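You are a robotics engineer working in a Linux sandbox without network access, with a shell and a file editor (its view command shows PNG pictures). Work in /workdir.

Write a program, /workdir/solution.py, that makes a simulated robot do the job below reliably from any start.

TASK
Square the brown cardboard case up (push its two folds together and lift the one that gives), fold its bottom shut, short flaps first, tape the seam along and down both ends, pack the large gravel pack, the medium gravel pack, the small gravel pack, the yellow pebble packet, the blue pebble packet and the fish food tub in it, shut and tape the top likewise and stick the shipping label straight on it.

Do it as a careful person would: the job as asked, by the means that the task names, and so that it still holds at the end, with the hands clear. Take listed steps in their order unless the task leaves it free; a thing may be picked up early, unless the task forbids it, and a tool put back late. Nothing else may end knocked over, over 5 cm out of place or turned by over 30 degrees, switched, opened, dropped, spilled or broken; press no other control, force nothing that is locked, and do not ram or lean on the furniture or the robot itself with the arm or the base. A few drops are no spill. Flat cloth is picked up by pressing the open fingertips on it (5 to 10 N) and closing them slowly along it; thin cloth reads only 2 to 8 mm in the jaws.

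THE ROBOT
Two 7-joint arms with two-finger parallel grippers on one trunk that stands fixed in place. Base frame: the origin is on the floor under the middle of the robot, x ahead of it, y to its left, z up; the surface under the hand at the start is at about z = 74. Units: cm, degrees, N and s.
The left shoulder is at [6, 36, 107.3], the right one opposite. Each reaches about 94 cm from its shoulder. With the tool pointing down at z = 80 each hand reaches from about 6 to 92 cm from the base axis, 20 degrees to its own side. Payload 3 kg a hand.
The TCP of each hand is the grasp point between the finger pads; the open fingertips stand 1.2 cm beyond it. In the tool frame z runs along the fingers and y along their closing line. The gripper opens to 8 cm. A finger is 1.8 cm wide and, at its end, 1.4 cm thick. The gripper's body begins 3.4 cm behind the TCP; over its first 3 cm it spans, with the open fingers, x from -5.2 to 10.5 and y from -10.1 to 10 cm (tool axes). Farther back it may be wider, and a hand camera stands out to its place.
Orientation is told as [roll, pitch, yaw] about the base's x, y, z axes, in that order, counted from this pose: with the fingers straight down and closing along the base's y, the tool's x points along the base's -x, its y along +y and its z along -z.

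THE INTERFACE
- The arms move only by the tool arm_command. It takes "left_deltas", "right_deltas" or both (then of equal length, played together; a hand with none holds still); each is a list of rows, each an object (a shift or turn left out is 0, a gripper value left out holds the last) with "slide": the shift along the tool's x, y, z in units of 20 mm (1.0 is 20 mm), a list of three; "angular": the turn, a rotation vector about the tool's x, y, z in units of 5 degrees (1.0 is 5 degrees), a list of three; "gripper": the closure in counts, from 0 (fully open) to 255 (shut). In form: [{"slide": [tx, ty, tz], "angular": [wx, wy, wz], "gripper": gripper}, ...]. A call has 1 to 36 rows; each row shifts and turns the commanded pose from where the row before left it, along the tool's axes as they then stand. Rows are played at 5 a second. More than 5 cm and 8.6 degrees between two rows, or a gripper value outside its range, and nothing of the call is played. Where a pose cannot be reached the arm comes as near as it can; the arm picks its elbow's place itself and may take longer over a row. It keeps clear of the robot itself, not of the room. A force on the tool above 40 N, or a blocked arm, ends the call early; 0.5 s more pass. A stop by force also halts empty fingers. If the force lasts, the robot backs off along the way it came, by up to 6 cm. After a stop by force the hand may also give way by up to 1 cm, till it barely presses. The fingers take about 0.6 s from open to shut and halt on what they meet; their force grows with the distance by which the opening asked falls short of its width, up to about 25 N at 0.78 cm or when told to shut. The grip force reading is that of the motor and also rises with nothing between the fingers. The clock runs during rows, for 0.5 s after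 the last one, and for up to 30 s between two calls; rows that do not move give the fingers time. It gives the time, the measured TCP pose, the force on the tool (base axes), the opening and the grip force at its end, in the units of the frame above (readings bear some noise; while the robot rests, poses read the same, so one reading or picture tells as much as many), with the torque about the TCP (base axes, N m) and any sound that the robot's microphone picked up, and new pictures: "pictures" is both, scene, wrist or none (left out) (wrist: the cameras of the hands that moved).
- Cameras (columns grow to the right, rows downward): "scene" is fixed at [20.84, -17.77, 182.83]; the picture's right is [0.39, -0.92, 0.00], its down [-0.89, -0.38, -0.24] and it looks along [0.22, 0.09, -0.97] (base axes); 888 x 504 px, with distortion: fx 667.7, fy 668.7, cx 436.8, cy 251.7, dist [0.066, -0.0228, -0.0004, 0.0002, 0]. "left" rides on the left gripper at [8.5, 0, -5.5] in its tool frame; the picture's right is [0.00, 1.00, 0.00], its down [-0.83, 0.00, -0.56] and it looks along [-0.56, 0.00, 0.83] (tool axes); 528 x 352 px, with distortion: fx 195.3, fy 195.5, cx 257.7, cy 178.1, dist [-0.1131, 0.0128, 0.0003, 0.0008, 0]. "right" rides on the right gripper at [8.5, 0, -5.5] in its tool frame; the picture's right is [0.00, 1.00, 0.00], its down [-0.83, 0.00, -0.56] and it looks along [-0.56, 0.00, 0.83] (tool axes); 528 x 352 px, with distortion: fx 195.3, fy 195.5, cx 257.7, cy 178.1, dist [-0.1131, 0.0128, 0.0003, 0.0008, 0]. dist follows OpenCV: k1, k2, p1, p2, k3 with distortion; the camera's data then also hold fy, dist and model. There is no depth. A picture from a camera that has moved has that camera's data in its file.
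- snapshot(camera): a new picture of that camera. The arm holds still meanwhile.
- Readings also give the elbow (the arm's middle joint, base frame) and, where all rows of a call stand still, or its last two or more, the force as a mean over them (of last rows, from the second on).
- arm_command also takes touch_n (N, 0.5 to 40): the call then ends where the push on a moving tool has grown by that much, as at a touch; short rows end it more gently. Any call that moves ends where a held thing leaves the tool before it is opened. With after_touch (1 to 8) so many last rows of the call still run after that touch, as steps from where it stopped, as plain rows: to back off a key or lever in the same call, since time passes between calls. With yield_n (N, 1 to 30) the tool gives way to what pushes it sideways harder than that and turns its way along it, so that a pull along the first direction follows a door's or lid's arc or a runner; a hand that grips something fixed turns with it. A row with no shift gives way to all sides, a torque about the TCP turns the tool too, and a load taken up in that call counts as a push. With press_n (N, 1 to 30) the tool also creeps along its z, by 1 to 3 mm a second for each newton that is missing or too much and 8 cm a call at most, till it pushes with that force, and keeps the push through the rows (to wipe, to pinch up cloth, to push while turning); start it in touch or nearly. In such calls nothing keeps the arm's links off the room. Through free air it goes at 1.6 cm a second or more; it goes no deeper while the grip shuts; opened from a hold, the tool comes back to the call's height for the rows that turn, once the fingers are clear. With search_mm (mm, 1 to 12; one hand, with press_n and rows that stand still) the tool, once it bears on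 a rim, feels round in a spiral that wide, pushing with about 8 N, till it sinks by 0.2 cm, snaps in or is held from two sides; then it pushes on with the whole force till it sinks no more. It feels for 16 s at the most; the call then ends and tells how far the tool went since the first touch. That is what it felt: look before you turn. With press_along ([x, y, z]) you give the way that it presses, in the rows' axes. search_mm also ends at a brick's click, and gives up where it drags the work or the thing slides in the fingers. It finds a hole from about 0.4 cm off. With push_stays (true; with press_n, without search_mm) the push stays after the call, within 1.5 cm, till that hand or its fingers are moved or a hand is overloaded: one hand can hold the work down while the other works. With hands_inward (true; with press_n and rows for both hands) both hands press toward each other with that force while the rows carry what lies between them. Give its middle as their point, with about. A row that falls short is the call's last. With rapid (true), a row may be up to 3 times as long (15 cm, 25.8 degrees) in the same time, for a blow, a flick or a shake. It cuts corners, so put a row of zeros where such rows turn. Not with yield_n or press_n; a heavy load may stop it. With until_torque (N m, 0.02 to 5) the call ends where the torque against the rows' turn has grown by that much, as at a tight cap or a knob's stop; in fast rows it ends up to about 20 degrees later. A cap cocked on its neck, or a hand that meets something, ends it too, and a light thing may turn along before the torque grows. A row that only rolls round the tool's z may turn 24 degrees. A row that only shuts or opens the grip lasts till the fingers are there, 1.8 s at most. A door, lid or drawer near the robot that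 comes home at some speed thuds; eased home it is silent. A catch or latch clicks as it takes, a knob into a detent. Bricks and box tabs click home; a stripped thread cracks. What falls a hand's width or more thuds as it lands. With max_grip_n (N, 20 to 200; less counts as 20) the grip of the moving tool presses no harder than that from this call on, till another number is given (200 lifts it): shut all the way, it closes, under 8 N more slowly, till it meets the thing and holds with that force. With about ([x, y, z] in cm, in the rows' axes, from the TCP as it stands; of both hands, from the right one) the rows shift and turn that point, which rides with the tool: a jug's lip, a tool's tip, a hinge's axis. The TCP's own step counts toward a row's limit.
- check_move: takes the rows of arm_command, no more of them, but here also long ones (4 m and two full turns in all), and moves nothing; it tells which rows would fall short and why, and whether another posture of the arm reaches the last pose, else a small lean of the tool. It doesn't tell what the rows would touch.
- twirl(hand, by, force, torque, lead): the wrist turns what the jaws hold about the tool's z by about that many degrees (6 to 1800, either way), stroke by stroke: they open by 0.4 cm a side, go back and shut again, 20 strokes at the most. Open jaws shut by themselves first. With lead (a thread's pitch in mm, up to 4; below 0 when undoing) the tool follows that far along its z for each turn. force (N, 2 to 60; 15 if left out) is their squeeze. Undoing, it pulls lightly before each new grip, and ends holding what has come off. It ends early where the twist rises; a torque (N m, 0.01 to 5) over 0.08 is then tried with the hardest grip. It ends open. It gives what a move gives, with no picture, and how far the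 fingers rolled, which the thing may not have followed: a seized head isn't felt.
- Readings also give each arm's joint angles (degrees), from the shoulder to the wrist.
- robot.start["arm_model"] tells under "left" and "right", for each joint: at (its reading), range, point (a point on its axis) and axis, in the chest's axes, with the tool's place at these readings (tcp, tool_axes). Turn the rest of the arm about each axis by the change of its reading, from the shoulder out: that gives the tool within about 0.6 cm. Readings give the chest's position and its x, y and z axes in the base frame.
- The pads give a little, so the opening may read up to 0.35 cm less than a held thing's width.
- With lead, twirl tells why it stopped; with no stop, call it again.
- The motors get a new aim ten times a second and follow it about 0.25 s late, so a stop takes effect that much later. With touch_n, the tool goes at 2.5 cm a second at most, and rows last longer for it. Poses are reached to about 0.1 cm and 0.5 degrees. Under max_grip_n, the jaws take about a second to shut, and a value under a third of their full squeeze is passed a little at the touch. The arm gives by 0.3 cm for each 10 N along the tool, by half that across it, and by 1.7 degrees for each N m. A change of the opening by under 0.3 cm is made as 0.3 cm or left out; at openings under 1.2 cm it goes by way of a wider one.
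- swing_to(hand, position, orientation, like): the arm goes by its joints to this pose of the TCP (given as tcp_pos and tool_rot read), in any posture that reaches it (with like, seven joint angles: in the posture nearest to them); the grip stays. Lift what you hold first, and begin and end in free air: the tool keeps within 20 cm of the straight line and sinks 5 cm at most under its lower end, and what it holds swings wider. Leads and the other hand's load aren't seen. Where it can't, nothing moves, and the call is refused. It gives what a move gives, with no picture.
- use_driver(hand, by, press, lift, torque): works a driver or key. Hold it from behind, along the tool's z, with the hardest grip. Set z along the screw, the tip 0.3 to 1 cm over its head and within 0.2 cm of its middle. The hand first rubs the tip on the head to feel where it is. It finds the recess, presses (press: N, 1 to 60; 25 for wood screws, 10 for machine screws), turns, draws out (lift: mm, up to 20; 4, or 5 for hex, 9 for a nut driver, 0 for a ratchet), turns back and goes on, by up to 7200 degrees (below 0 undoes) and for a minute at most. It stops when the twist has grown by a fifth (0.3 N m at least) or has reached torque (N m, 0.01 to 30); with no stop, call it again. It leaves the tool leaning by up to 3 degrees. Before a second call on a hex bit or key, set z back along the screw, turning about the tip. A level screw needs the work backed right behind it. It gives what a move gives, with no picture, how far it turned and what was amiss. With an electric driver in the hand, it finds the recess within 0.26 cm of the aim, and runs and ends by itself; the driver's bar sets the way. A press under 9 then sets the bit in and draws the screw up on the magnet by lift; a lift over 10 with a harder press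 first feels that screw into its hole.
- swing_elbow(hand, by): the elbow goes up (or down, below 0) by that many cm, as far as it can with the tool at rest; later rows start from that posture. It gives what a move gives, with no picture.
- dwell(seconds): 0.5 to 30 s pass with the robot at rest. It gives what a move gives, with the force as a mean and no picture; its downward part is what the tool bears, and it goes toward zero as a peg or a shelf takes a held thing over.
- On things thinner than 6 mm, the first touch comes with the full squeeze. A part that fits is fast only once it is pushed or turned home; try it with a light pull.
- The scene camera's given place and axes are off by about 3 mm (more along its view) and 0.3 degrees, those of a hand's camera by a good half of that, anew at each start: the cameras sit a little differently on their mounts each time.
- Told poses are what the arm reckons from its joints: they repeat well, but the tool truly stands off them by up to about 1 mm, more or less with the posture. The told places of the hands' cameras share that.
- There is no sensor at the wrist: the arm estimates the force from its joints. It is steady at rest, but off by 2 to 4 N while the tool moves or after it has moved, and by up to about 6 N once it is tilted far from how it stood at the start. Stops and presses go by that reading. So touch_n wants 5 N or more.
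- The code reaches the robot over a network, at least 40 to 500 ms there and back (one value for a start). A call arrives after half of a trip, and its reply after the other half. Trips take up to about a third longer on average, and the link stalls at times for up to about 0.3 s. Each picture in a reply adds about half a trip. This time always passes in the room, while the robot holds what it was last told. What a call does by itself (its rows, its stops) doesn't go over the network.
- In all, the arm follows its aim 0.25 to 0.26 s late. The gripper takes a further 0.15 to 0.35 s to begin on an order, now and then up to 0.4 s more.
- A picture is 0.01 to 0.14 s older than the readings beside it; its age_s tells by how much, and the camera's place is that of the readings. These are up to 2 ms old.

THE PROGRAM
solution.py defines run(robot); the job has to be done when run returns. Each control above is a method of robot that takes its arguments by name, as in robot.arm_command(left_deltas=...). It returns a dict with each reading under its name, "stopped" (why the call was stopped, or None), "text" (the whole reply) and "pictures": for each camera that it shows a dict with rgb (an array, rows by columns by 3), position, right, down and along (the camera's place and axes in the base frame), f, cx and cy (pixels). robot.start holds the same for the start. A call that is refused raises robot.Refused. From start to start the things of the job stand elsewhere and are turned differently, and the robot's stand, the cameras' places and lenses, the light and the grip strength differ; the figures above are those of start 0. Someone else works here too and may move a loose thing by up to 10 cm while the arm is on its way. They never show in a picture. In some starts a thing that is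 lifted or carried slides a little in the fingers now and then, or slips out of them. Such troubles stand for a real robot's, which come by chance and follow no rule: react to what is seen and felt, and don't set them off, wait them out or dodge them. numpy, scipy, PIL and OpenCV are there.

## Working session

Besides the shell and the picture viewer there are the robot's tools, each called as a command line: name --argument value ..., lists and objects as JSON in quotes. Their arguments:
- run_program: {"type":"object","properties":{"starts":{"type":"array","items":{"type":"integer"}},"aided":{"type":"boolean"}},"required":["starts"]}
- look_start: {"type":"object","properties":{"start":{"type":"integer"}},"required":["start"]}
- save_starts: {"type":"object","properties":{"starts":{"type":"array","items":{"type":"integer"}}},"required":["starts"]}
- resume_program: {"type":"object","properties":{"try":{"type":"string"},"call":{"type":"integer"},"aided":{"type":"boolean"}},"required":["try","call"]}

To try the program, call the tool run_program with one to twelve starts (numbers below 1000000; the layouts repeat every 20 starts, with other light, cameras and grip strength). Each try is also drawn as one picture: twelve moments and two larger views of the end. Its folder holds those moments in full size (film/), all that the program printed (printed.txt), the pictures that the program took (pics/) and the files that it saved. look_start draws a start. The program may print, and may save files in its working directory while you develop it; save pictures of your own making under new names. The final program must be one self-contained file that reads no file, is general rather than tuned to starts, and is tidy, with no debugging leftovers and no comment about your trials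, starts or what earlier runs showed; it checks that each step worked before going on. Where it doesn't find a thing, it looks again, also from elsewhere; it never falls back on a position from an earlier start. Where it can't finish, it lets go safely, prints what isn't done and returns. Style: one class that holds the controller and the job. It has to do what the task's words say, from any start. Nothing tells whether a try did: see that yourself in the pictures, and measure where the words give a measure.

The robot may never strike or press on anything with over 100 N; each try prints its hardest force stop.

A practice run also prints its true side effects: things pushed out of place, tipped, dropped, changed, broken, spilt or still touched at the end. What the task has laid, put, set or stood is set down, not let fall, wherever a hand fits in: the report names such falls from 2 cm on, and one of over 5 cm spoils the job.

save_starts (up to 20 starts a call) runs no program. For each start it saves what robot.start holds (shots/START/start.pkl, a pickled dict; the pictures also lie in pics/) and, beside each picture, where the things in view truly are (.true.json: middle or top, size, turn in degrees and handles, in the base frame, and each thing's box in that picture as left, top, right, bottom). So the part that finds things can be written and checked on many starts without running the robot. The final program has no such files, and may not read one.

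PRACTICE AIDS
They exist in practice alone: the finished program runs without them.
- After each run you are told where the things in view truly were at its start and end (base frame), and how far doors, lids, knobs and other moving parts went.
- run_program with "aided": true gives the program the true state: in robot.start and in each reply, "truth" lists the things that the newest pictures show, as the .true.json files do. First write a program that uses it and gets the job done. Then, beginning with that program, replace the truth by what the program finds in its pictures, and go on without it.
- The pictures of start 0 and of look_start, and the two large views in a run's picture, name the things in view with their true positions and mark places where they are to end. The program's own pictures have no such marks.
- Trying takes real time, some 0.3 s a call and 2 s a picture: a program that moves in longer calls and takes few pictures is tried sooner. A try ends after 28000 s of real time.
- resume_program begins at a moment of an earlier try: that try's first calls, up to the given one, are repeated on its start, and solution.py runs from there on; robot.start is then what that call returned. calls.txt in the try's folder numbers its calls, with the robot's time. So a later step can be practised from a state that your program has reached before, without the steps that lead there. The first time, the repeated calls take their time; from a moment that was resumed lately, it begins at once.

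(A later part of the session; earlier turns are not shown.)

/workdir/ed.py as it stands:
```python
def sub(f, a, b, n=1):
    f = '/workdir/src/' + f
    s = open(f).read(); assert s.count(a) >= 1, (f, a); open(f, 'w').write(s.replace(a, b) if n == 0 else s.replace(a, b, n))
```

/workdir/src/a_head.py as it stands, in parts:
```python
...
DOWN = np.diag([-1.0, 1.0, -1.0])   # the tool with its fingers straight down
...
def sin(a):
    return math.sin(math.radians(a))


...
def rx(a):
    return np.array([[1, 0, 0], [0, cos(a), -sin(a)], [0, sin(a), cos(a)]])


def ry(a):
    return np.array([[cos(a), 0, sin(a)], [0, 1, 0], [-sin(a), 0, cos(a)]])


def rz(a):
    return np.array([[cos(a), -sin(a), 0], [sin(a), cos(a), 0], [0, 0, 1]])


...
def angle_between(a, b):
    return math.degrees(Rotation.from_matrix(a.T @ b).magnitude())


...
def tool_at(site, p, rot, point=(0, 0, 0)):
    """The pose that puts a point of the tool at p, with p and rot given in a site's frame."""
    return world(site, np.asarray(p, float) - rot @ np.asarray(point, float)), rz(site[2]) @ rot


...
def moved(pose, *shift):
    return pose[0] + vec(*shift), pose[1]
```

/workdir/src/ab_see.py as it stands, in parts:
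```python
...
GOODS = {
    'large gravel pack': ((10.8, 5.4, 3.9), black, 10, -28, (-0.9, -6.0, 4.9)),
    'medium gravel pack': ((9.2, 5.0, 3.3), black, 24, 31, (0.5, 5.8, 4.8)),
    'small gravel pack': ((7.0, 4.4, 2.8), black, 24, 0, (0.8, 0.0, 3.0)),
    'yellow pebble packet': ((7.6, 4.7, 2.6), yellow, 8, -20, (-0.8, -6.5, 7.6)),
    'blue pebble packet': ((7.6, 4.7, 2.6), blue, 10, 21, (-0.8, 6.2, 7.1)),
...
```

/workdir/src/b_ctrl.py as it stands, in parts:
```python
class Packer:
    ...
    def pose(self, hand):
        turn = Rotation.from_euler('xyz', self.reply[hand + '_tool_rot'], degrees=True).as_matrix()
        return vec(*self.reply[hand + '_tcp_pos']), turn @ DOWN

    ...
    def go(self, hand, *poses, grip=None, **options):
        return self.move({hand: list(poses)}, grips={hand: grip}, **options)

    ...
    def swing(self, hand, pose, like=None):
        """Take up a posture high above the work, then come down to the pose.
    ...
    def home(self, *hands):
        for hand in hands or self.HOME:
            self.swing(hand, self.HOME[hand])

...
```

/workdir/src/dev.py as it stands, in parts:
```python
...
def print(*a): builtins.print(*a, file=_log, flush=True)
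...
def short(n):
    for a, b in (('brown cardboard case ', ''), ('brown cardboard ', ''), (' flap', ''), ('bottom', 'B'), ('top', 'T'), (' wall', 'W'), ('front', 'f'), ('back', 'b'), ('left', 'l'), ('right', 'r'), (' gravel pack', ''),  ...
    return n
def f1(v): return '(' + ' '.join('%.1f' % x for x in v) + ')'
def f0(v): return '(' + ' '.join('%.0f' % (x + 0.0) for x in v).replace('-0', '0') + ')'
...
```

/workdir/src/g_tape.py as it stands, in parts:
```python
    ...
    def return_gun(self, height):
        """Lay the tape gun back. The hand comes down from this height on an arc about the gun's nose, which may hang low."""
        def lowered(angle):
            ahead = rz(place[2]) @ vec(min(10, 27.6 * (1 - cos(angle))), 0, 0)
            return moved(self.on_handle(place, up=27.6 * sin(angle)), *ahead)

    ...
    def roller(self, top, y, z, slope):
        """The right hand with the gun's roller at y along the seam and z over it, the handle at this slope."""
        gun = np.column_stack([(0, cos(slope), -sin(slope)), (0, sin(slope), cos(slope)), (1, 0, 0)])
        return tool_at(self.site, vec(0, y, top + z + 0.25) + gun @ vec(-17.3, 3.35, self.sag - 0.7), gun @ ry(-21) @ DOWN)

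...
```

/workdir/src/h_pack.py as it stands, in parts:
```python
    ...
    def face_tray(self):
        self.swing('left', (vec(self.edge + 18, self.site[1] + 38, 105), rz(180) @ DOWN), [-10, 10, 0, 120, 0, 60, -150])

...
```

View /workdir/runs/137_start305/film.png

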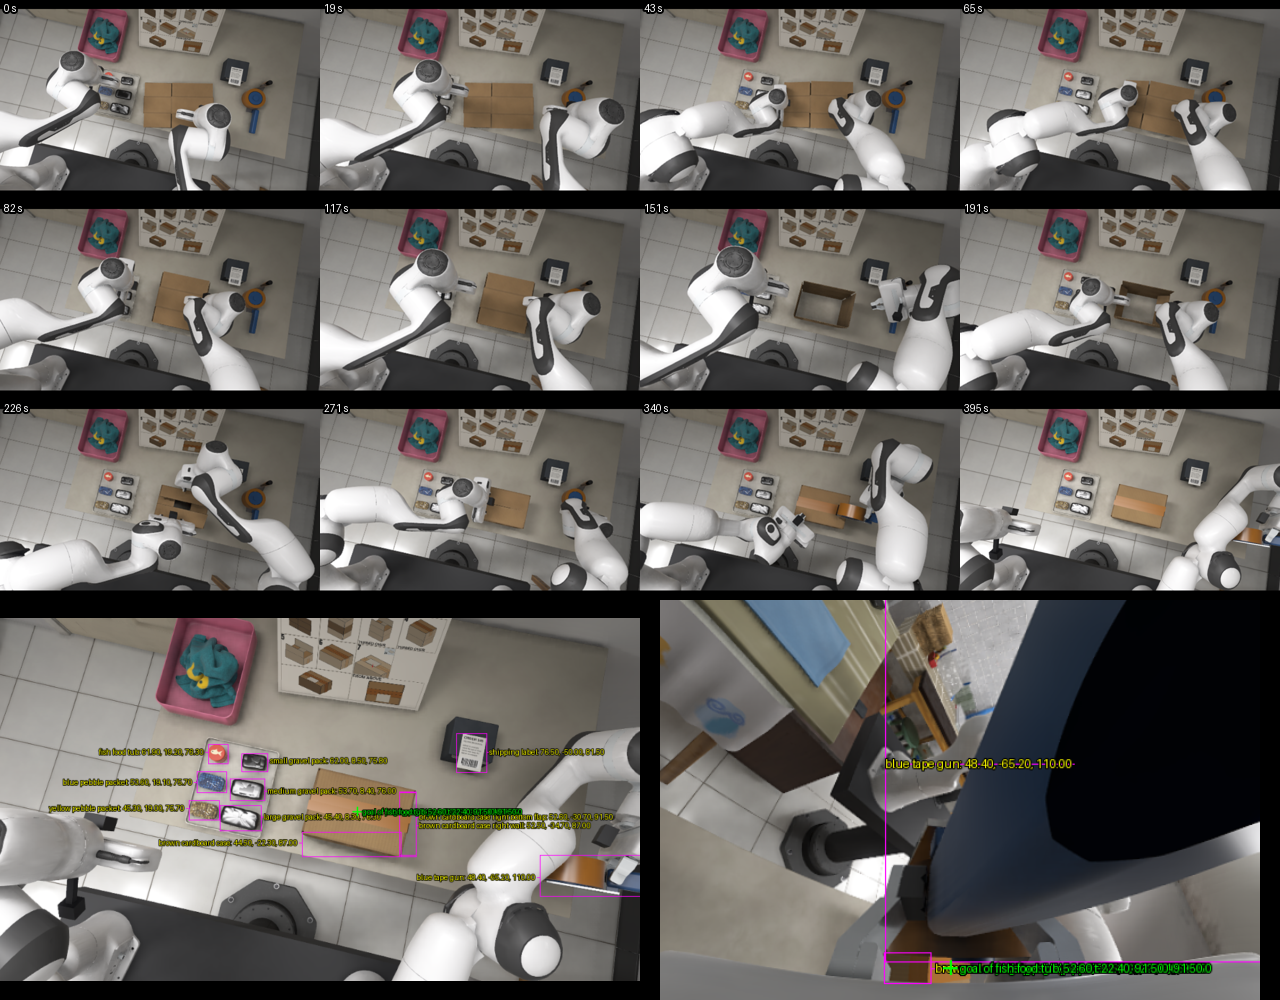

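View /workdir/runs/137_start308/film.png

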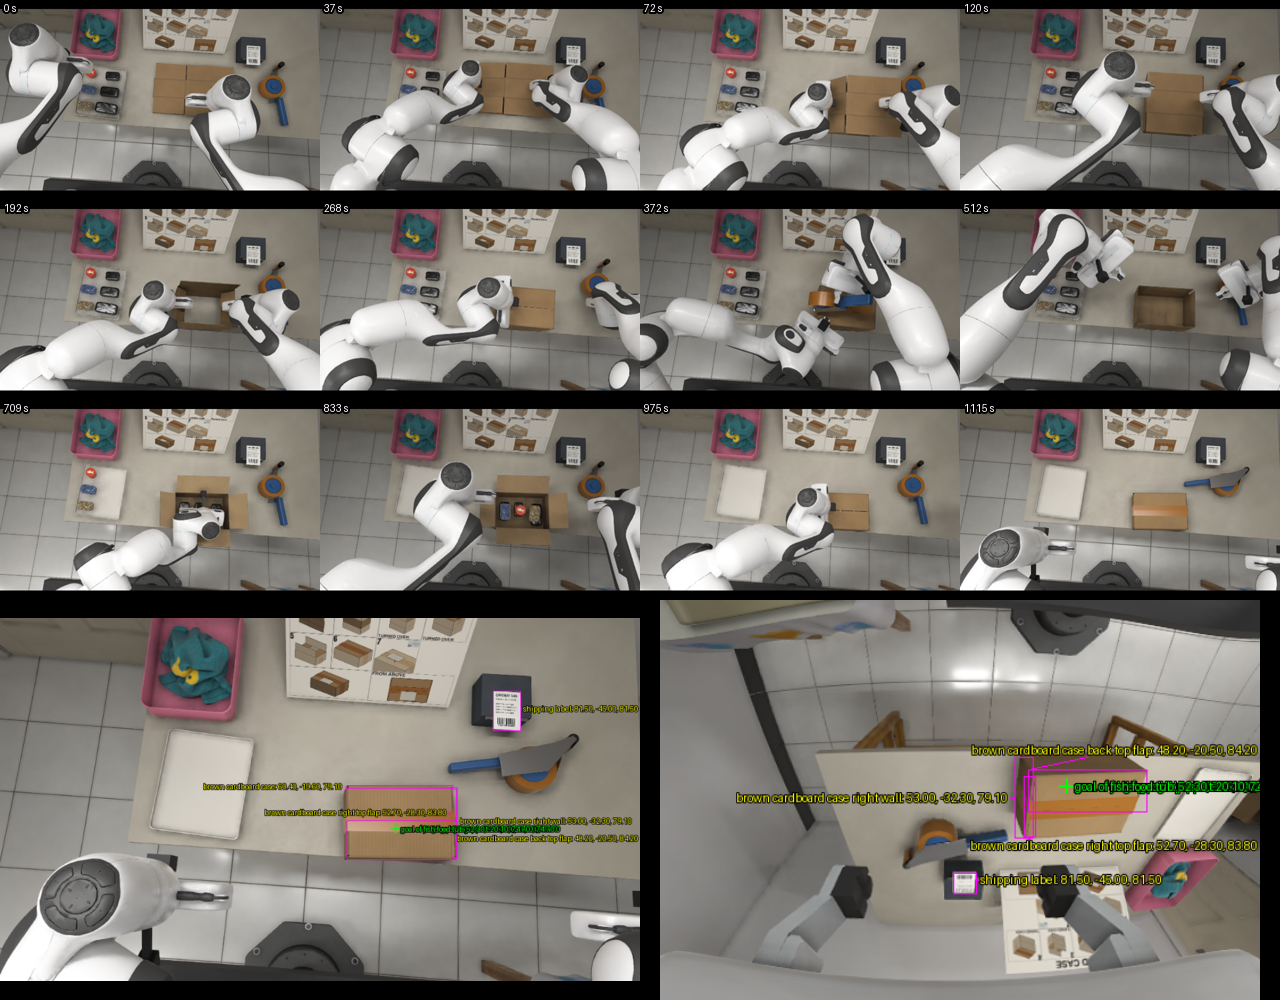

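View /workdir/runs/137_start300/film.png

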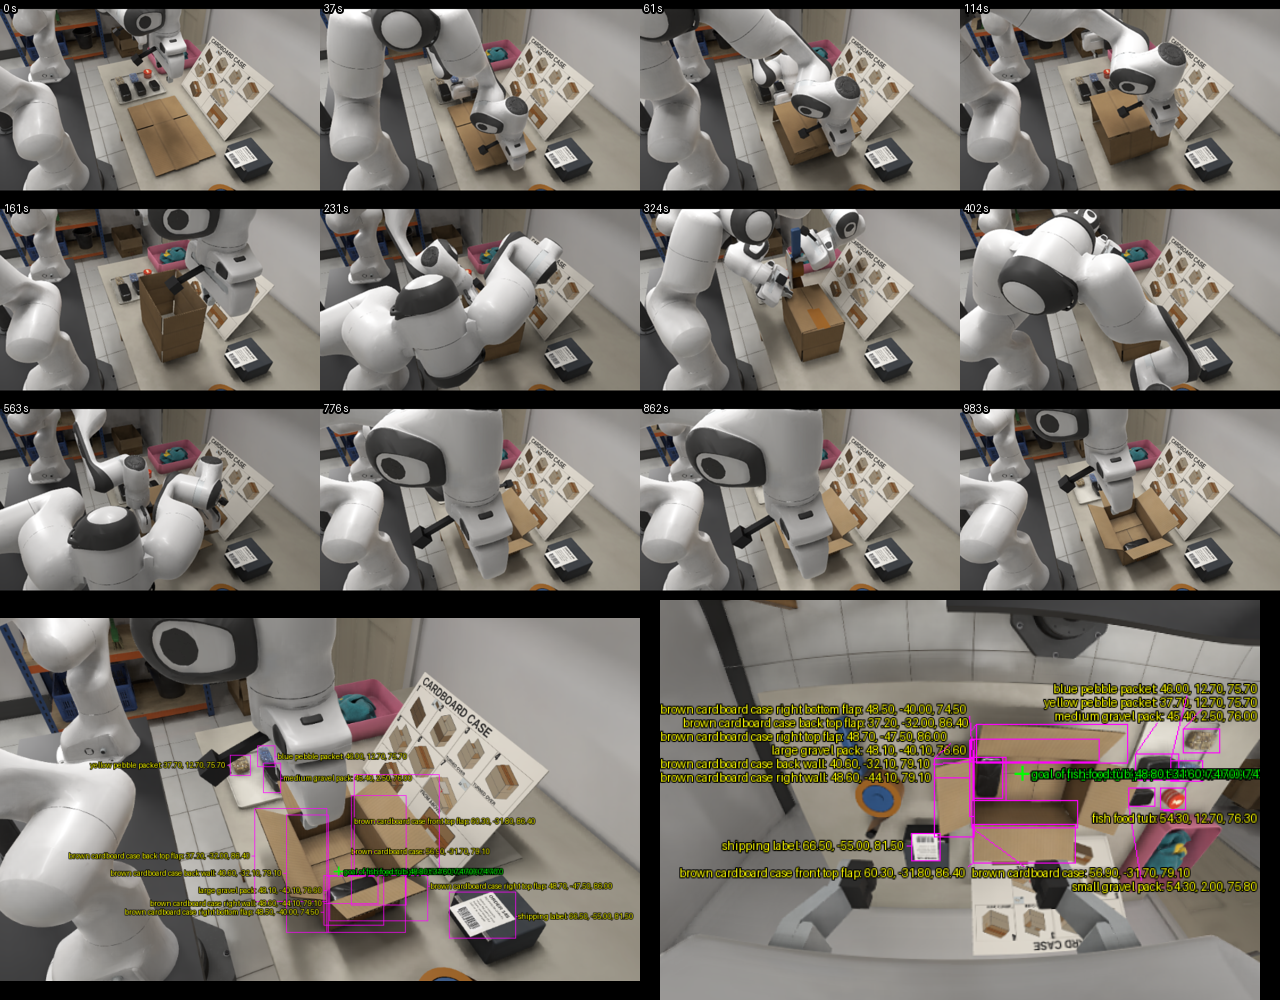

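```bash
cd /workdir; wc -l runs/137_start300/calls.txt; sed -n '225,330p' runs/137_start300/calls.txt | awk '{printf "%s %s %s | ", $1,$2,$4} END {print ""}'; grep -n "GOODS = " -A12 src/a_head.py; cat src/j_job.py; cat src/dev.py; cat mk.sh; diff backup/sol_125.py backup/sol_137.py | head -150
```

```text
406 runs/137_start300/calls.txt
225 512.5 snapshot | 226 516.5 arm_command | 227 519.1 arm_command | 228 521.4 arm_command | 229 523.1 arm_command | 230 529.9 dwell | 231 532.4 arm_command | 232 534.4 arm_command | 233 536.0 arm_command | 234 537.9 arm_command | 235 542.9 swing_to | 236 545.5 arm_command | 237 549.7 arm_command | 238 552.4 arm_command | 239 554.9 arm_command | 240 556.6 arm_command | 241 563.4 dwell | 242 565.8 arm_command | 243 567.9 arm_command | 244 570.1 arm_command | 245 571.6 arm_command | 246 574.2 swing_to | 247 575.5 arm_command | 248 577.3 arm_command | 249 581.9 swing_to | 250 583.1 arm_command | 251 583.5 snapshot | 252 584.0 snapshot | 253 585.6 arm_command | 254 587.3 swing_to | 255 588.4 arm_command | 256 589.6 arm_command | 257 595.2 swing_to | 258 596.6 arm_command | 259 600.5 arm_command | 260 600.9 snapshot | 261 604.9 arm_command | 262 605.3 snapshot | 263 611.2 arm_command | 264 611.5 snapshot | 265 614.5 arm_command | 266 617.0 arm_command | 267 618.3 arm_command | 268 619.9 arm_command | 269 626.6 arm_command | 270 628.5 arm_command | 271 631.5 arm_command | 272 633.3 arm_command | 273 635.0 arm_command | 274 637.1 arm_command | 275 638.9 arm_command | 276 639.4 snapshot | 277 643.5 arm_command | 278 643.8 snapshot | 279 649.5 arm_command | 280 649.8 snapshot | 281 652.7 arm_command | 282 654.8 arm_command | 283 656.0 arm_command | 284 657.5 arm_command | 285 664.2 arm_command | 286 666.2 arm_command | 287 669.2 arm_command | 288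 671.4 arm_command | 289 675.0 swing_to | 290 676.6 arm_command | 291 681.2 arm_command | 292 684.1 arm_command | 293 686.1 arm_command | 294 688.5 arm_command | 295 690.7 arm_command | 296 694.3 swing_to | 297 695.8 arm_command | 298 699.6 arm_command | 299 699.9 snapshot | 300 706.4 arm_command | 301 706.7 snapshot | 302 709.7 arm_command | 303 711.7 arm_command | 304 713.0 arm_command | 305 714.5 arm_command | 306 721.1 arm_command | 307 723.6 arm_command | 308 725.2 arm_command | 309 727.4 arm_command | 310 731.0 swing_to | 311 732.5 arm_command | 312 736.9 arm_command | 313 739.8 arm_command | 314 741.7 arm_command | 315 744.0 arm_command | 316 746.4 arm_command | 317 750.1 swing_to | 318 751.6 arm_command | 319 755.5 arm_command | 320 755.8 snapshot | 321 761.6 arm_command | 322 762.0 snapshot | 323 764.9 arm_command | 324 766.8 arm_command | 325 768.1 arm_command | 326 769.6 arm_command | 327 776.0 arm_command | 328 778.1 arm_command | 329 780.3 arm_command | 330 783.1 arm_command | 

    # ---- the job ----

    def tray_edge(self):
        """How far to the right the tray may reach."""
        return min(placed(site, goods_shape(GOODS[name][0]))[0][:, 1].min() for name, site in self.goods.items()) - 2.2

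    def bench_place(self):
        """Where both hands reach all of the case, clear of the tray and the label feeder."""
        x = np.clip(self.edge + 19, 46, 52.8)
        return x, min(-21, self.tray_edge() - 25, self.label[1] + 24 if self.label[0] < x + 22 else 0), 0

    def do_square(self):
        def once():
            self.find_flat()
            gap = self.tray_edge() - max(world(self.site, (x, 0, 0))[1] for x in (-6, 6))
            if gap < 2.5:
                self.drag_flat(self.site, 3.5 - gap)
                self.find_flat()
            goal = np.clip(self.edge + 19.5, 43, 55), min(self.site[1] - 10, -14), 0
            self.square_up(self.site, goal)
            self.site = goal[0], goal[1] - 12, 0

        self.survey()
        self.bench = self.bench_place()
        self.retry(once, 4, lambda: self.back_out('left', 'right'))
        self.find_case(turns=1)

    def look_again(self):
        self.back_out('left', 'right')
        self.find_case()

    def turn_to(self, turns):
        def once():
            now = self.case['turns']
            spot, slant, tilt = {1: ((0, 4), 55, 30 + 15 * ramp(self.site[0], 43, 50)),
                                 2: ((-4, 1), 55, 45), 3: ((-3.5, 5.2), 48, 45)}[now]
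            self.roll(self.site, MIDDLE[now], self.bench, MIDDLE[(now + 1) % 4], spot, slant, tilt)

        while self.case['turns'] != turns:
            self.retry(once, 3, self.look_again)
            self.site = self.bench
            self.find_case(turns=(self.case['turns'] + 1) % 4)

    def do_bottom(self):
        top = MIDDLE[2] + 5.15
        self.turn_to(2)
        if abs(self.shear) > 15:
            raise Trouble('the case is not square')
        self.retry(lambda: self.fold_short_flaps(self.site, top), 2, lambda: self.back_out('left', 'right'))
        self.retry(lambda: self.fold_long_flaps(self.site, top), 2, lambda: self.back_out('left', 'right'))
        self.shift('left', -3, 25, 6)
        self.find_case(bottom=(90, 53))
        self.seal(top, lambda: self.hold_seam(top), {'bottom': (90, 90)})

    def do_pack(self):
        self.turn_to(0)
        self.flare_flaps(self.site, HEIGHT)
        self.shift('left', -3, 25, 6)
        self.find_case(top=(-57, -57))
        self.swing('right', moved(self.HOME['right'], -4, -14, 0))
        self.face_tray()
        self.contents = self.look_into_case()
        for name in GOODS:
            self.pack(name)
        self.find_case()

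    def do_top(self):
        self.seal(HEIGHT, lambda: self.shut_top(self.site, HEIGHT), {'top': (90, 90)})

    def do_label(self):
        def take():
            self.find_label()
            self.swing('right', self.at_label(self.label, -4, 15), next(postures))
            self.take_label(self.label)
            return self.lay_label()

        postures = [[85, 53, -100, 146, 110, 45, 0], [-34, 26, 35, 123, 40, -13, 38]]   # for a near and a far feeder
        postures = itertools.cycle(postures if self.label[0] < 68 else postures[::-1])
        self.hover('left', self.site[0], self.site[1] + 24, 27)
        site = self.retry(take, 3, lambda: self.back_out('right'))
        self.home('left')
        self.press_label(site)
        self.check_label()

    def stand_clear(self):
        """Put down what the hands hold and take them away."""
        for step in (self.let_go_right, self.let_go_left, lambda: self.home('left'), lambda: self.home('right')):
            with contextlib.suppress(Trouble, self.robot.Refused):
                step()

    def work(self):
        steps = [('squaring the case', self.do_square), ('shutting and taping the bottom', self.do_bottom),
                 ('packing the goods', self.do_pack), ('shutting and taping the top', self.do_top),
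                 ('sticking on the label', self.do_label)]
        try:
            while steps:
                steps[0][1]()
                steps.pop(0)
            print('The case is packed, taped and labelled.')
        except (Trouble, self.robot.Refused) as trouble:
            print('Stopped, as %s. Not done: %s.' % (trouble, ', '.join(name for name, _ in steps)))
        self.stand_clear()

import sys, pickle, os, builtins
_log = open('log.txt', 'w')
def print(*a): builtins.print(*a, file=_log, flush=True)
np.set_printoptions(precision=2, suppress=True, linewidth=200)
def short(n):
    for a, b in (('brown cardboard case ', ''), ('brown cardboard ', ''), (' flap', ''), ('bottom', 'B'), ('top', 'T'), (' wall', 'W'), ('front', 'f'), ('back', 'b'), ('left', 'l'), ('right', 'r'), (' gravel pack', ''), (' pebble packet', ''), ('fish food ', ''), ('blue tape ', ''), ('shipping ', ''), ('order ', ''), (' ', '')): n = n.replace(a, b)
    return n
def f1(v): return '(' + ' '.join('%.1f' % x for x in v) + ')'
def f0(v): return '(' + ' '.join('%.0f' % (x + 0.0) for x in v).replace('-0', '0') + ')'
class Dev(Packer):
    verbose = False
    fmt = '%s=%.0f'
    show = ()
    def T(self, o=None): return {short(t['name']): t for t in (o or self.reply).get('truth') or []}
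    def state(self, T):
        s = ' '.join(self.fmt % (k, t['now']) for k, t in sorted(T.items()) if 'now' in t and abs(t['now']) > 0.6 and not (k == 'bW' and ('lW' in T or 'rW' in T)) and not (k == 'rW' and 'lW' in T))
        if 'gun' in T and 1.5 < self.width('right') < 3:
            p, R = self.pose('right'); s += ' gun' + f1(ry(-21) @ DOWN @ R.T @ (vec(*T['gun']['centre']) - p)) + 't%s' % T['gun'].get('tilt')
        for k in self.show:
            if k in T: s += ' %s%s y%.0f t%s' % (k, f1(T[k].get('centre') or T[k]['top']), T[k].get('yaw', 0), T[k].get('tilt'))
        return s
    def where(self):
        f = sys._getframe(2)
        while f.f_code.co_name in ('go', 'both', 'shift', 'move', 'grip', 'swing', 'wait'): f = f.f_back
        return '%s:%d' % (f.f_code.co_name[:9], f.f_lineno)
    def note(self, hands, extra=''):
        if not self.verbose or self.where() == getattr(self, 'quiet', None): return
        o = self.reply
        heard = [l for l in o['text'].split('\n') if l.startswith('heard')]
        print(self.where(), *['%s%s F%s' % (h[0].upper(), f1(o[h + '_tcp_pos']), f0(o[h + '_contact_force'])) + (' w%.2f' % o[h + '_width'] if 0.05 < o[h + '_width'] < 7.9 else '') for h in hands], self.state(self.T()), extra, *heard)
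    def move(self, ways, *a, **k):
        if sys._getframe(1).f_code.co_name == 'move': print('c%d PERSIST' % self.robot.n, self.where(), self.reply['stopped'][:90], f1(self.reply['left_tcp_pos']), f1(self.reply['right_tcp_pos']))
        try: r = super().move(ways, *a, **k)
        except Trouble as e:
            v, self.verbose = self.verbose, True
            self.note(('left', 'right'), 'c%d TROUBLE ' % self.robot.n + str(e)[:150]); self.verbose = v
            print('    q', f0(self.reply['left_joint angles']), f0(self.reply['right_joint angles']), [l[:200] for l in self.reply['text'].split('\n') if l.startswith(('note', 'short', 'the'))])
            raise
        self.note(ways, 'touch' if r else ''); return r
    def grip(self, hand, *a, **k):
        r = super().grip(hand, *a, **k); self.note((hand,)); return r
    nlook = 0
    KEEP = ('table', 'edge', 'site', 'gun', 'label', 'bench', 'gun_place', 'case', 'goods', 'sag', 'shear', 'contents')
    def save(self): pickle.dump({k: getattr(self, k) for k in self.KEEP}, open('s%04d.pkl' % self.robot.n, 'wb'))
    def restore(self, run, call):
        import glob
        f = max(f for f in glob.glob('/workdir/runs/%s/s[0-9]*.pkl' % run) if int(f[-8:-4]) <= call)
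        self.__dict__.update(pickle.load(open(f, 'rb'))); self.robot.n = call
        for h in ('left', 'right'): self.adopt(h)
    def find_case(self, **k):
        r = super().find_case(**k); self.save(); return r
    def find_gun(self):
        r = super().find_gun(); self.save(); return r
    def pack(self, name):
        self.save(); super().pack(name); self.save()
    def picture(self, hand):
        self.shot = self.robot.snapshot(camera=hand); return self.shot['pictures'][hand]
    def look(self, *hands):
        views = []; self.seenT = {}
        for hand in hands:
            v = super().look(hand)[0]; views.append(v); self.seenT.update(self.T(self.shot)); self.nlook += 1
            f = sys._getframe(1); f = f.f_back.f_back if f.f_code.co_name == 'find' else f.f_back if f.f_code.co_name == 'confirm' else f
            pickle.dump(dict(pic=self.shot['pictures'][hand], pose=self.pose(hand), width=self.width(hand), table=self.table[hand], truth=self.T(self.shot), hand=hand, site=self.site, case=dict(self.case), gun=self.gun, label=self.label, edge=self.edge), open('v%02d_%s_%s.pkl' % (self.nlook, f.f_code.co_name, hand), 'wb'))
        return views
    def true_site(self, what):
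        T = self.seenT
        try:
            if what == 'flat case': return self.true_flat(T)
            if what == 'tape gun': return (*T['gun']['centre'][:2], T['gun']['yaw'])
            if what == 'label': return (*T['label']['centre'][:2], T['label']['yaw'] + 90)
            if what == 'case':
                l, r = vec(*T['lW']['centre']), vec(*T['rW']['centre']); d = l - r
                return (*((l + r) / 2)[:2], math.degrees(math.atan2(-d[0], d[1])))
            t = T[short(what)]; return (*t['centre'][:2], t['yaw'])
        except KeyError: return (np.nan,) * 3
    def err(self, what, site):
        e = vec(*site) - self.true_site(what); e[2] = wrap(e[2], 180); return f1(e)
    def find(self, what, hands, colour, shapes, guess, stand, least=0.45, band=4):
        site, name, views = super().find(what, hands, colour, shapes, guess, stand, least, band)
        print('c%d %s%s %s err%s q%.2f' % (self.robot.n, what, f1(site), name or '', self.err(what, site[:3]), match(weigh(views, colour), shapes[name](site), band)), self.state(self.seenT) if what == 'case' else '')
        return site, name, views
    def same_place(self, what, site, found, seen, slack=1.4):
        q = sys._getframe(1).f_locals['quality']; d = np.linalg.norm(found[:2] - site[:2])
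        self.conf = getattr(self, 'conf', '') + ' %s %.1f/%.2f' % (short(what)[:4], d, q)
        if not seen or d > 1.0: print('c%d confirm' % self.robot.n, what, f1(found - site), 'q%.2f' % q, 'err', self.err(what, site))
        Packer.same_place(what, site, found, seen, slack)
    def survey(self):
        super().survey(); self.bench = self.bench_place(); self.save(); l = self.true_site('label')
        print('survey edge %.1f (%.1f)' % (self.edge, l[0] - 37.7), 'flat', self.err('flat case', self.site), 'gun', self.err('tape gun', self.gun), 'label', self.err('label', self.label), *[self.err(n, s) for n, s in self.goods.items()], 'bench', f1(self.bench_place()))
    def find_goods(self, name):
        v = super().find_goods(name); self.said = v and '%s err%s' % (short(name), self.err(name, self.goods[name])); return v
    def on_goods(self, name, above=0.0, roll=0.0):
        if roll and above == 0: print('lean', name, roll)
        return super().on_goods(name, above, roll)
    def place(self, name):
        super().place(name); t = self.T().get(short(name))
        print('c%d' % self.robot.n, self.said, t and 'in%s t%s' % (f1(local(self.site, t['centre'])), t['tilt']))
    def look_into_case(self):
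        now = super().look_into_case()
        if self.contents is not None: self.conf = getattr(self, 'conf', '') + ' in=%.0f' % (changed_points(self.contents, now) / 16)
        return now
    def see_label(self, views, e):
        f = super().see_label(views, e); t = self.seenT.get('label'); q = match([(v, w * outline(v, placed(self.site, [block((-8, 8), (e, 12), (HEIGHT,))]))) for v, w in weigh(views, white)], placed(f + vec(0, 0, 90), label_shape(HEIGHT)), 4)
        print('c%d label seen' % self.robot.n, f1(f - self.label_place()), 'q%.2f' % q, 'true', t and (f1(vec(*t['centre'][:2], t['yaw']) - self.label_place()), t['tilt'])); return f
    def check_gun(self):
        try: super().check_gun()
        except Trouble: print('   slid', self.state(self.seenT)); raise
    def truth(self, name=None, cams=('scene', 'left', 'right')):
        T = {}; ims = []
        for c in cams:
            o = self.robot.snapshot(camera=c); p = o['pictures'][c]; T.update(self.T(o))
            ims.append(cv2.resize(p['rgb'], (620, 352), interpolation=cv2.INTER_AREA) if c == 'scene' else p['rgb'])
            if name: pickle.dump((p, o.get('truth')), open(name + '_' + c + '.pkl', 'wb'))
        if name: cv2.imwrite(name + '.png', np.hstack(ims)[:, :, ::-1])
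        print('  truth', name, 't=%.0f' % self.reply['clock'], self.state(T))
        return T
    def true_flat(self, T):
        t = T['inside']; yaw = wrap(t['yaw'] + 90); c = vec(*t['top'][:2], 0) + rz(yaw) @ vec(4.5, 12, 0)
        return c[0], c[1], yaw
class Count:
    def __init__(self, robot): self.r, self.n, self.start, self.Refused = robot, 0, robot.start, robot.Refused
    def __getattr__(self, name):
        def call(**k):
            self.n += 1; return getattr(self.r, name)(**k)
        return call
def run(robot):
    b = Dev(Count(robot))
    try:
        try: main(b)
        finally: print('confirm', getattr(b, 'conf', ''))
    except Trouble as e:
        import traceback; print('ABORT', e, [f.name + ':%d' % f.lineno for f in traceback.extract_tb(e.__traceback__)[2:-2]]); b.truth('abort')
    except Exception:
        import traceback; print(traceback.format_exc()[-900:])
def camframe(target, eye, up=(0, 0, 1)):
    unit = lambda v: np.asarray(v, float) / np.linalg.norm(v)
    al = unit(vec(*target) - vec(*eye)); right = unit(np.cross(al, up)); down = np.cross(al, right)
    Ct = np.column_stack([[0, 1, 0], [-0.83, 0, -0.56], [-0.56, 0, 0.83]]); u, _, vt = np.linalg.svd(Ct)
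    R = np.column_stack([right, down, al]) @ (u @ vt).T
    return vec(*eye) - R @ vec(8.5, 0, -5.5), R
def mk(site, top):
    def roller(y, z, slope):
        gun = np.column_stack([(0, cos(slope), -sin(slope)), (0, sin(slope), cos(slope)), (1, 0, 0)])
        return tool_at(site, vec(0, y, top + z + 0.25) + gun @ vec(-18.9, 3.35, 0), gun @ ry(-21) @ DOWN)
    return roller
def wallpic(b, hand, site, top, name, side=1):
    p = b.robot.snapshot(camera=hand)['pictures'][hand]
    A, B = np.meshgrid(np.arange(-9, 9, .05), np.arange(2, -11, -.05))
    X = np.stack([A, np.full_like(A, side * 12.3), B + top], -1) @ rz(site[2]).T + vec(site[0], site[1], TABLE)
    C = np.column_stack([p['right'], p['down'], p['along']]); Y = (X.reshape(-1, 3) - p['position']) @ C
    uv = cv2.projectPoints(Y, np.zeros(3), np.zeros(3), np.array([[p['f'], 0, p['cx']], [0, p['fy'], p['cy']], [0, 0, 1.]]), np.array(p['dist']))[0].reshape(A.shape + (2,)).astype(np.float32)
    im = cv2.remap(p['rgb'], uv[..., 0], uv[..., 1], cv2.INTER_CUBIC)[:, :, ::-1].copy()
    for k in range(0, 11): cv2.line(im, (0, 40 + 20 * k), (12, 40 + 20 * k), (0, 255, 0), 1)
    cv2.imwrite(name + '.png', im)
def walls(b, site, top, name):
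    for hand, s in SIDES:
        b.swing(hand, tool_at(site, (0, s * 20, top + 5), rz(-90 * s) @ DOWN)); b.grip(hand, OPEN)
        wallpic(b, hand, site, top, name + hand, s)
def inside(b, *cams):
    T = b.truth(None, cams or ('scene', 'right', 'left'))
    if 'lW' in T and 'rW' in T:
        l, r = vec(*T['lW']['centre']), vec(*T['rW']['centre']); d = l - r
        return (*((l + r) / 2)[:2], math.degrees(math.atan2(-d[0], d[1])))
    t = T['inside']; return (*t['top'][:2], wrap(t['yaw'] + 90))
#!/bin/bash
# mk.sh x1.py : dev build
cd /workdir/src; cat a_head.py ab_see.py [b-k]_*.py dev.py "$@" > /workdir/solution.py; python3 -c "import ast;ast.parse(open('/workdir/solution.py').read())"
142c142,144
< STANCES = ((0, 0, 2.9), (180, 0, 2.9), (90, -6.6, 4.6), (-90, -20, 4.8), (-90, 48, 8.7))
---
> # Upside down, it balances on its roll of tape at any pitch.
> STANCES = [(0, 0, 2.9), (180, 0, 2.9), (90, -6.6, 4.6)]
> STANCES += [(-90, pitch, 5.35 + 3.8 * sin(pitch) + 0.85 * cos(pitch)) for pitch in (-20, -3, 14, 31, 48)]
242c244
<     so the lower rim of its roll moves along an arc. None if the roll is not seen on that arc."""
---
>     so the lower rim of its roll moves along arcs, of which a highlight may hide one. None if the roll is not seen there."""
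244,248c246,250
<     arc = np.array([ry(dip) @ vec(13.5, 6.3, -3.8) + vec(-10.3, 0, 1.4) for dip in dips])
<     tone = sample(view, view['tone'], (arc @ (pose[1] @ DOWN @ ry(21)).T + pose[0])[None])[0]
<     warmth = np.nan_to_num(tone[:, 0] - tone[:, 1], nan=0.2)
<     past = np.flatnonzero((np.maximum.accumulate(warmth) > 0.45) & (warmth < 0.12))
<     return 27.6 * sin(dips[past[0]] - 1) if len(past) else None
---
>     arcs = np.array([[ry(dip) @ vec(13.5, y, -3.8) + vec(-10.3, 0, 1.4) for dip in dips] for y in (5.5, 5.9, 6.3)])
>     tone = sample(view, view['tone'], arcs @ (pose[1] @ DOWN @ ry(21)).T + pose[0])
>     warmth = np.nan_to_num(np.fmax.reduce(tone[..., 0] - tone[..., 1]), nan=0.2)
>     past = np.flatnonzero((np.maximum.accumulate(warmth) > 0.4) & (warmth < 0.12))
>     return 27.6 * sin(dips[past[0]] - 2.1) if len(past) else None
928c930
<         hub = local(self.gun, gun_at(self.gun, stance)[0][1].mean(axis=0))
---
>         hub = local(self.gun, gun_at(self.gun, stance)[0][1].mean(axis=0)) + vec(0, 0.2 * sin(roll), 0)
934c936
<             return tool_at(self.gun, foot + tip @ (hub - foot), tip @ ry(pitch) @ DOWN, (0, 0, 3.8 + back))
---
>             return tool_at(self.gun, foot + tip @ (hub - foot), tip @ ry(min(pitch, 37)) @ DOWN, (0, 0, 3.8 + back))
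937,938c939,941
<         self.go('right', hand(4), grip=OPEN, step=2)
<         if self.go('right', hand(0), step=0.5, touch_n=12):
---
>         self.gun, _ = fit(weigh(self.look('right'), vivid), functools.partial(gun_at, stance=stance), self.gun, (1, 1, 4))
>         self.go('right', hand(12), hand(5), grip=OPEN, step=2)
>         if self.go('right', hand(0), step=0.25, touch_n=12):
943c946,947
<         self.go('right', hand(4, 45), moved(hand(6, 45), 0, 0, 12), step=1.5)
---
>         with contextlib.suppress(Short):
>             self.go('right', hand(4, 45), moved(hand(6, 45), 0, 0, 12), step=1.5)
1001,1002c1005,1006
<     def return_gun(self):
<         """Lay the tape gun back. The hand comes down on an arc about the gun's nose, which may hang low."""
---
>     def return_gun(self, height):
>         """Lay the tape gun back. The hand comes down from this height on an arc about the gun's nose, which may hang low."""
1008,1009c1012,1014
<         self.go('right', lowered(70), step=2, turn=5)
<         self.go('right', *[lowered(angle) for angle in (50, 40, 30, 20, 10, 4)], step=0.8, persist=True)
---
>         angles = [angle for angle in (70, 50, 40, 30, 20, 10, 4) if 27.6 * sin(angle) <= height]
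>         self.go('right', lowered(angles[0]), step=2, turn=5)
>         self.go('right', *map(lowered, angles[1:]), step=0.8, persist=True)
1090c1095
<         self.go('right', roller(-end - 3, -5, 20), roller(-17, 3, 45), roller(-17, 8, 55), step=1)
---
>         self.go('right', roller(-end - 3, -5, 20), roller(-22, max(1, 14.5 - top), 5), step=1)
1103c1108
<             self.return_gun()
---
>             self.return_gun(18)
1124c1129
<             self.return_gun()
---
>             self.return_gun(28)
1312c1317
<         if self.go('right', pinch(1.5, 1.9), step=0.5, touch_n=12):
---
>         if self.go('right', pinch(2.2, 1.9), step=0.5, touch_n=12):
1315c1320
<         self.go('right', pinch(1.9, 3), pinch(2.5, 5), pinch(2.5, 9), step=0.3)
---
>         self.go('right', pinch(2.6, 3), pinch(3.2, 5), pinch(3.2, 9), step=0.3)
1345c1350
<             self.go('right', lay(-1.5, 7, 45), lay(-2.1, 6, 48), lay(-2.7, 4.5, 53), lay(-3.1, 3.5, 60), step=0.5, turn=3)
---
>             self.go('right', lay(-1.5, 7, 45), lay(-2.1, 6, 48), lay(-2.7, 4.5, 53), lay(-3.1, 3.2, 60), step=0.5, turn=3)
1359c1364
<         self.go('right', lay(-3.1, 2, 60), step=0.1, touch_n=6)
---
>         self.go('right', lay(-3.1, 1.8, 60), step=0.1, touch_n=6)
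```

```bash
cd /workdir; grep -n "GOODS" -B2 -A8 src/a_head.py src/ab_see.py | sed -n 1,40p; cat fin.sh; cat src/x26.py
```

```text
src/ab_see.py-295-
src/ab_see.py-296-# name: size, colour, the hand's pitch and roll in the case, and the place of the TCP there
src/ab_see.py:297:GOODS = {
src/ab_see.py-298-    'large gravel pack': ((10.8, 5.4, 3.9), black, 10, -28, (-0.9, -6.0, 4.9)),
src/ab_see.py-299-    'medium gravel pack': ((9.2, 5.0, 3.3), black, 24, 31, (0.5, 5.8, 4.8)),
src/ab_see.py-300-    'small gravel pack': ((7.0, 4.4, 2.8), black, 24, 0, (0.8, 0.0, 3.0)),
src/ab_see.py-301-    'yellow pebble packet': ((7.6, 4.7, 2.6), yellow, 8, -20, (-0.8, -6.5, 7.6)),
src/ab_see.py-302-    'blue pebble packet': ((7.6, 4.7, 2.6), blue, 10, 21, (-0.8, 6.2, 7.1)),
src/ab_see.py-303-    'fish food tub': ((4.8, 4.8, 3.8), red, 15, 0, (0.5, 0.0, 6.3)),
src/ab_see.py-304-}
src/ab_see.py-305-
#!/bin/bash
# final build
cd /workdir/src; (cat a_head.py ab_see.py [b-k]_*.py; printf '\n\ndef run(robot):\n    Packer(robot).work()\n') > /workdir/solution.py; python3 -c "import ast;ast.parse(open('/workdir/solution.py').read())"; wc -l /workdir/solution.py
def main(b):
    sys.path.insert(0, '/workdir/tmp')
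    import json
    Ct = np.column_stack([[0, 1, 0], [-0.83, 0, -0.56], [-0.56, 0, 0.83]]); u, _, vt = np.linalg.svd(Ct); Ct = u @ vt
    for hand, f in (('left', '008'), ('right', '009')):
        f = '/workdir/runs/125_start201/pics/%s_%s' % (f, hand)
        p = json.load(open(f + '.json')); p['rgb'] = cv2.imread(f + '.png')[:, :, ::-1]
        R = np.column_stack([p['right'], p['down'], p['along']]) @ Ct.T
        b.table[hand] = table_tone(make_view(p, (np.array(p['position']) - R @ vec(8.5, 0, -5.5), R), 8))
    b.show = ('gun',); b.verbose = True
    b.state = lambda T: ' '.join('%s%s y%.0f t%s' % (k, f1(T[k]['centre']), T[k]['yaw'], T[k].get('tilt')) for k in ('gun',) if k in T)
    top = MIDDLE[2] + 5.15
    p, rot = b.pose('right')
    b.site = (0, 0, 0); r0 = b.roller(top, -12.3, -5.5, 12)[1]
    yaw = Rotation.from_matrix(rot @ r0.T).as_euler('xyz', degrees=True)[2]
    b.site = (0, 0, yaw); b.site = (*(p - b.roller(top, -12.3, -5.5, 12)[0])[:2], yaw)
    b.gun = b.gun_place = (46, -62, 10); b.case = {'turns': 2, 'bottom': (90, 90), 'top': (0, 0)}
    roller = functools.partial(b.roller, top)
    try:
        b.go('right', roller(-15.3, -5, 20), step=1)
        for t in (0.4, 0.55, 0.7, 0.8, 0.9, 1, 1.1): b.go('right', roller(-15.3 - 7.7 * t, -5 + 7 * t, 20 - 15 * t), step=1); print(t)
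        b.shift('left', 0, 0, 10, step=2)
        b.return_gun(18); b.ready_gun()
    except Trouble as e:
        print(e); b.truth('t1'); b.rise('left', TABLE + top + 10); b.let_go_right()
        b.use_gun(top, [])
    b.verbose = False
    print(tape_lengths(b.find_case(), b.site, top)); b.truth('t2')
```

```bash
cd /workdir; cat > tmp/e1.py <<'EOF'
from ed import sub
sub('g_tape.py', "roller(-end - 3, -5, 20), roller(-22, max(1, 14.5 - top), 5), step=1)", "roller(-end - 3, -5, 20), roller(-17, 3, 45), roller(-17, 8, 55), step=1)")
sub('g_tape.py', "self.return_gun(18)", "self.return_gun()")
sub('g_tape.py', "self.return_gun(28)", "self.return_gun()")
sub('g_tape.py', "def return_gun(self, height):", "def return_gun(self):")
sub('g_tape.py', "The hand comes down from this height on an arc", "The hand comes down on an arc")
sub('g_tape.py', """        angles = [angle for angle in (70, 50, 40, 30, 20, 10, 4) if 27.6 * sin(angle) <= height]
        self.go('right', lowered(angles[0]), step=2, turn=5)
        self.go('right', *map(lowered, angles[1:]), step=0.8, persist=True)
""", """        self.go('right', lowered(70), step=2, turn=5)
        self.go('right', *[lowered(angle) for angle in (50, 40, 30, 20, 10, 4)], step=0.8, persist=True)
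""")
EOF
python3 -c "exec(open('tmp/e1.py').read())"
cat > src/x28.py <<'EOF'
def main(b):
    b.edge = 29.8
    b.home('left', 'right')
    b.swing('right', moved(b.HOME['right'], -4, -14, 0))
    for site in ((48.8, -31.6, 0), (48.8, -34, 0), (52.8, -32, 0)):
        b.site = site
        b.face_tray()
        for name in GOODS:
            size, _, pitch, roll, spot = GOODS[name]
            level = ry(-pitch) @ rz(180) @ DOWN
            inside = lambda z: tool_at(site, (spot[0], spot[1], z), rx(roll) @ level)
            out = []
            for poses, step in (([tool_at(site, (0, 24, 20.5), level), tool_at(site, (spot[0], 12, 20.5), level), inside(19)], 3), ([inside(spot[2] + 4)], 2.5), ([inside(spot[2])], 1), ([inside(25)], 3)):
                try: b.go('left', *poses, step=step)
                except Trouble as e: out.append('!')
                p, R = b.pose('left')
                out.append('%s a%.0f' % (f1(p - poses[-1][0]), angle_between(R, poses[-1][1])))
                if step == 1: q = f0(b.reply['left_joint angles'])
            print(site, short(name), *out, q)
    print([j['range'] for j in b.robot.start['arm_model']['left']['joints']] if 'joints' in b.robot.start['arm_model']['left'] else b.robot.start['arm_model']['left'])
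EOF
./mk.sh x28.py
```

```text
(no output)
```

run_program --starts '[300]'

```text
start 300: the program ran to its end; ended at 220 s after 88 calls; force stops 0; side effects: none; picture: runs/138_start300/film.png
truly, at the start (base frame, cm): brown cardboard case middle [49.0, -20.0, 74.1], turned -90.0 degrees; large gravel pack middle [37.7, 2.0, 76.3], turned -92.0 degrees; brown cardboard case inside top [44.5, -20.0, 82.3], turned -90.0 degrees; medium gravel pack middle [46.0, 2.0, 76.0], turned -89.0 degrees; small gravel pack middle [54.3, 2.0, 75.8], turned -86.0 degrees; yellow pebble packet middle [37.7, 12.7, 75.7], turned -88.0 degrees; blue pebble packet middle [46.0, 12.7, 75.7], turned -93.0 degrees; fish food tub middle [54.3, 12.7, 76.3], turned -90.0 degrees; shipping label middle [66.5, -55.0, 81.5], turned -90.0 degrees; order tray middle [46.0, 6.5, 74.6], turned -90.0 degrees; brown cardboard case back wall middle [49.0, -36.0, 75.0], turned to 178.0 degrees (shut 90.0, open 0.0); brown cardboard case back bottom flap middle [40.0, -36.0, 75.0], turned to 0.0 degrees (shut 90.0, open 0.0); brown cardboard case left wall middle [49.0, -16.0, 74.8], turned to 2.0 degrees (shut 90.0, open 0.0); brown cardboard case left bottom flap middle [40.3, -16.0, 74.8], turned to 0.0 degrees (shut 90.0, open 0.0); brown cardboard case right wall middle [49.0, -40.0, 74.4], turned to 2.0 degrees (shut 90.0, open 0.0); brown cardboard case right bottom flap middle [40.3, -40.0, 74.4], turned to -0.0 degrees (shut 90.0, open 0.0)
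truly, at the end (base frame, cm): brown cardboard case middle [48.9, -20.1, 74.1], turned -90.0 degrees; large gravel pack middle [37.7, 2.0, 76.3], turned -92.0 degrees; brown cardboard case inside top [44.4, -20.1, 82.3], turned -90.0 degrees; medium gravel pack middle [46.0, 2.0, 76.0], turned -89.0 degrees; small gravel pack middle [54.3, 2.0, 75.8], turned -86.0 degrees; yellow pebble packet middle [37.7, 12.7, 75.7], turned -88.0 degrees; blue pebble packet middle [46.0, 12.7, 75.7], turned -93.0 degrees; fish food tub middle [54.3, 12.7, 76.3], turned -90.0 degrees; shipping label middle [66.5, -55.0, 81.5], turned -90.0 degrees; brown cardboard case back wall middle [48.8, -36.1, 75.0], turned to 178.0 degrees (shut 90.0, open 0.0); brown cardboard case back top flap middle [57.8, -36.1, 75.0], turned to 0.0 degrees (shut 90.0, open 0.0); brown cardboard case right top flap middle [57.5, -40.1, 74.4], turned to 0.0 degrees (shut 90.0, open 0.0); brown cardboard case right wall middle [48.8, -40.1, 74.4], turned to 2.0 degrees (shut 90.0, open 0.0); brown cardboard case back bottom flap middle [39.7, -36.0, 75.0], turned to 0.0 degrees (shut 90.0, open 0.0); brown cardboard case front top flap middle [57.9, -20.1, 74.1], turned to -0.0 degrees (shut 90.0, open 0.0); brown cardboard case left top flap middle [57.6, -16.1, 74.8], turned to 0.0 degrees (shut 90.0, open 0.0)
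truly, parts that move: brown cardboard case back wall turns from 90 (shut) to 0 (open) degrees: 178 at the start, 178 to 178 on the way, 178 at the end; brown cardboard case back bottom flap turns from 90 (shut) to 0 (open) degrees: 0 at the start, 0 to 0 on the way, 0 at the end; brown cardboard case left wall turns from 90 (shut) to 0 (open) degrees: 2 at the start, 2 to 2 on the way, 2 at the end; brown cardboard case left bottom flap turns from 90 (shut) to 0 (open) degrees: 0 at the start, 0 to 0 on the way, 0 at the end; brown cardboard case right wall turns from 90 (shut) to 0 (open) degrees: 2 at the start, 2 to 2 on the way, 2 at the end; brown cardboard case right bottom flap turns from 90 (shut) to 0 (open) degrees: -0 at the start, -0 to -0 on the way, 0 at the end; brown cardboard case back top flap turns from 90 (shut) to 0 (open) degrees: 0 at the start, 0 to 0 on the way, 0 at the end; brown cardboard case front bottom flap turns from 90 (shut) to 0 (open) degrees: 0 at the start, 0 to 0 on the way, -0 at the end
```

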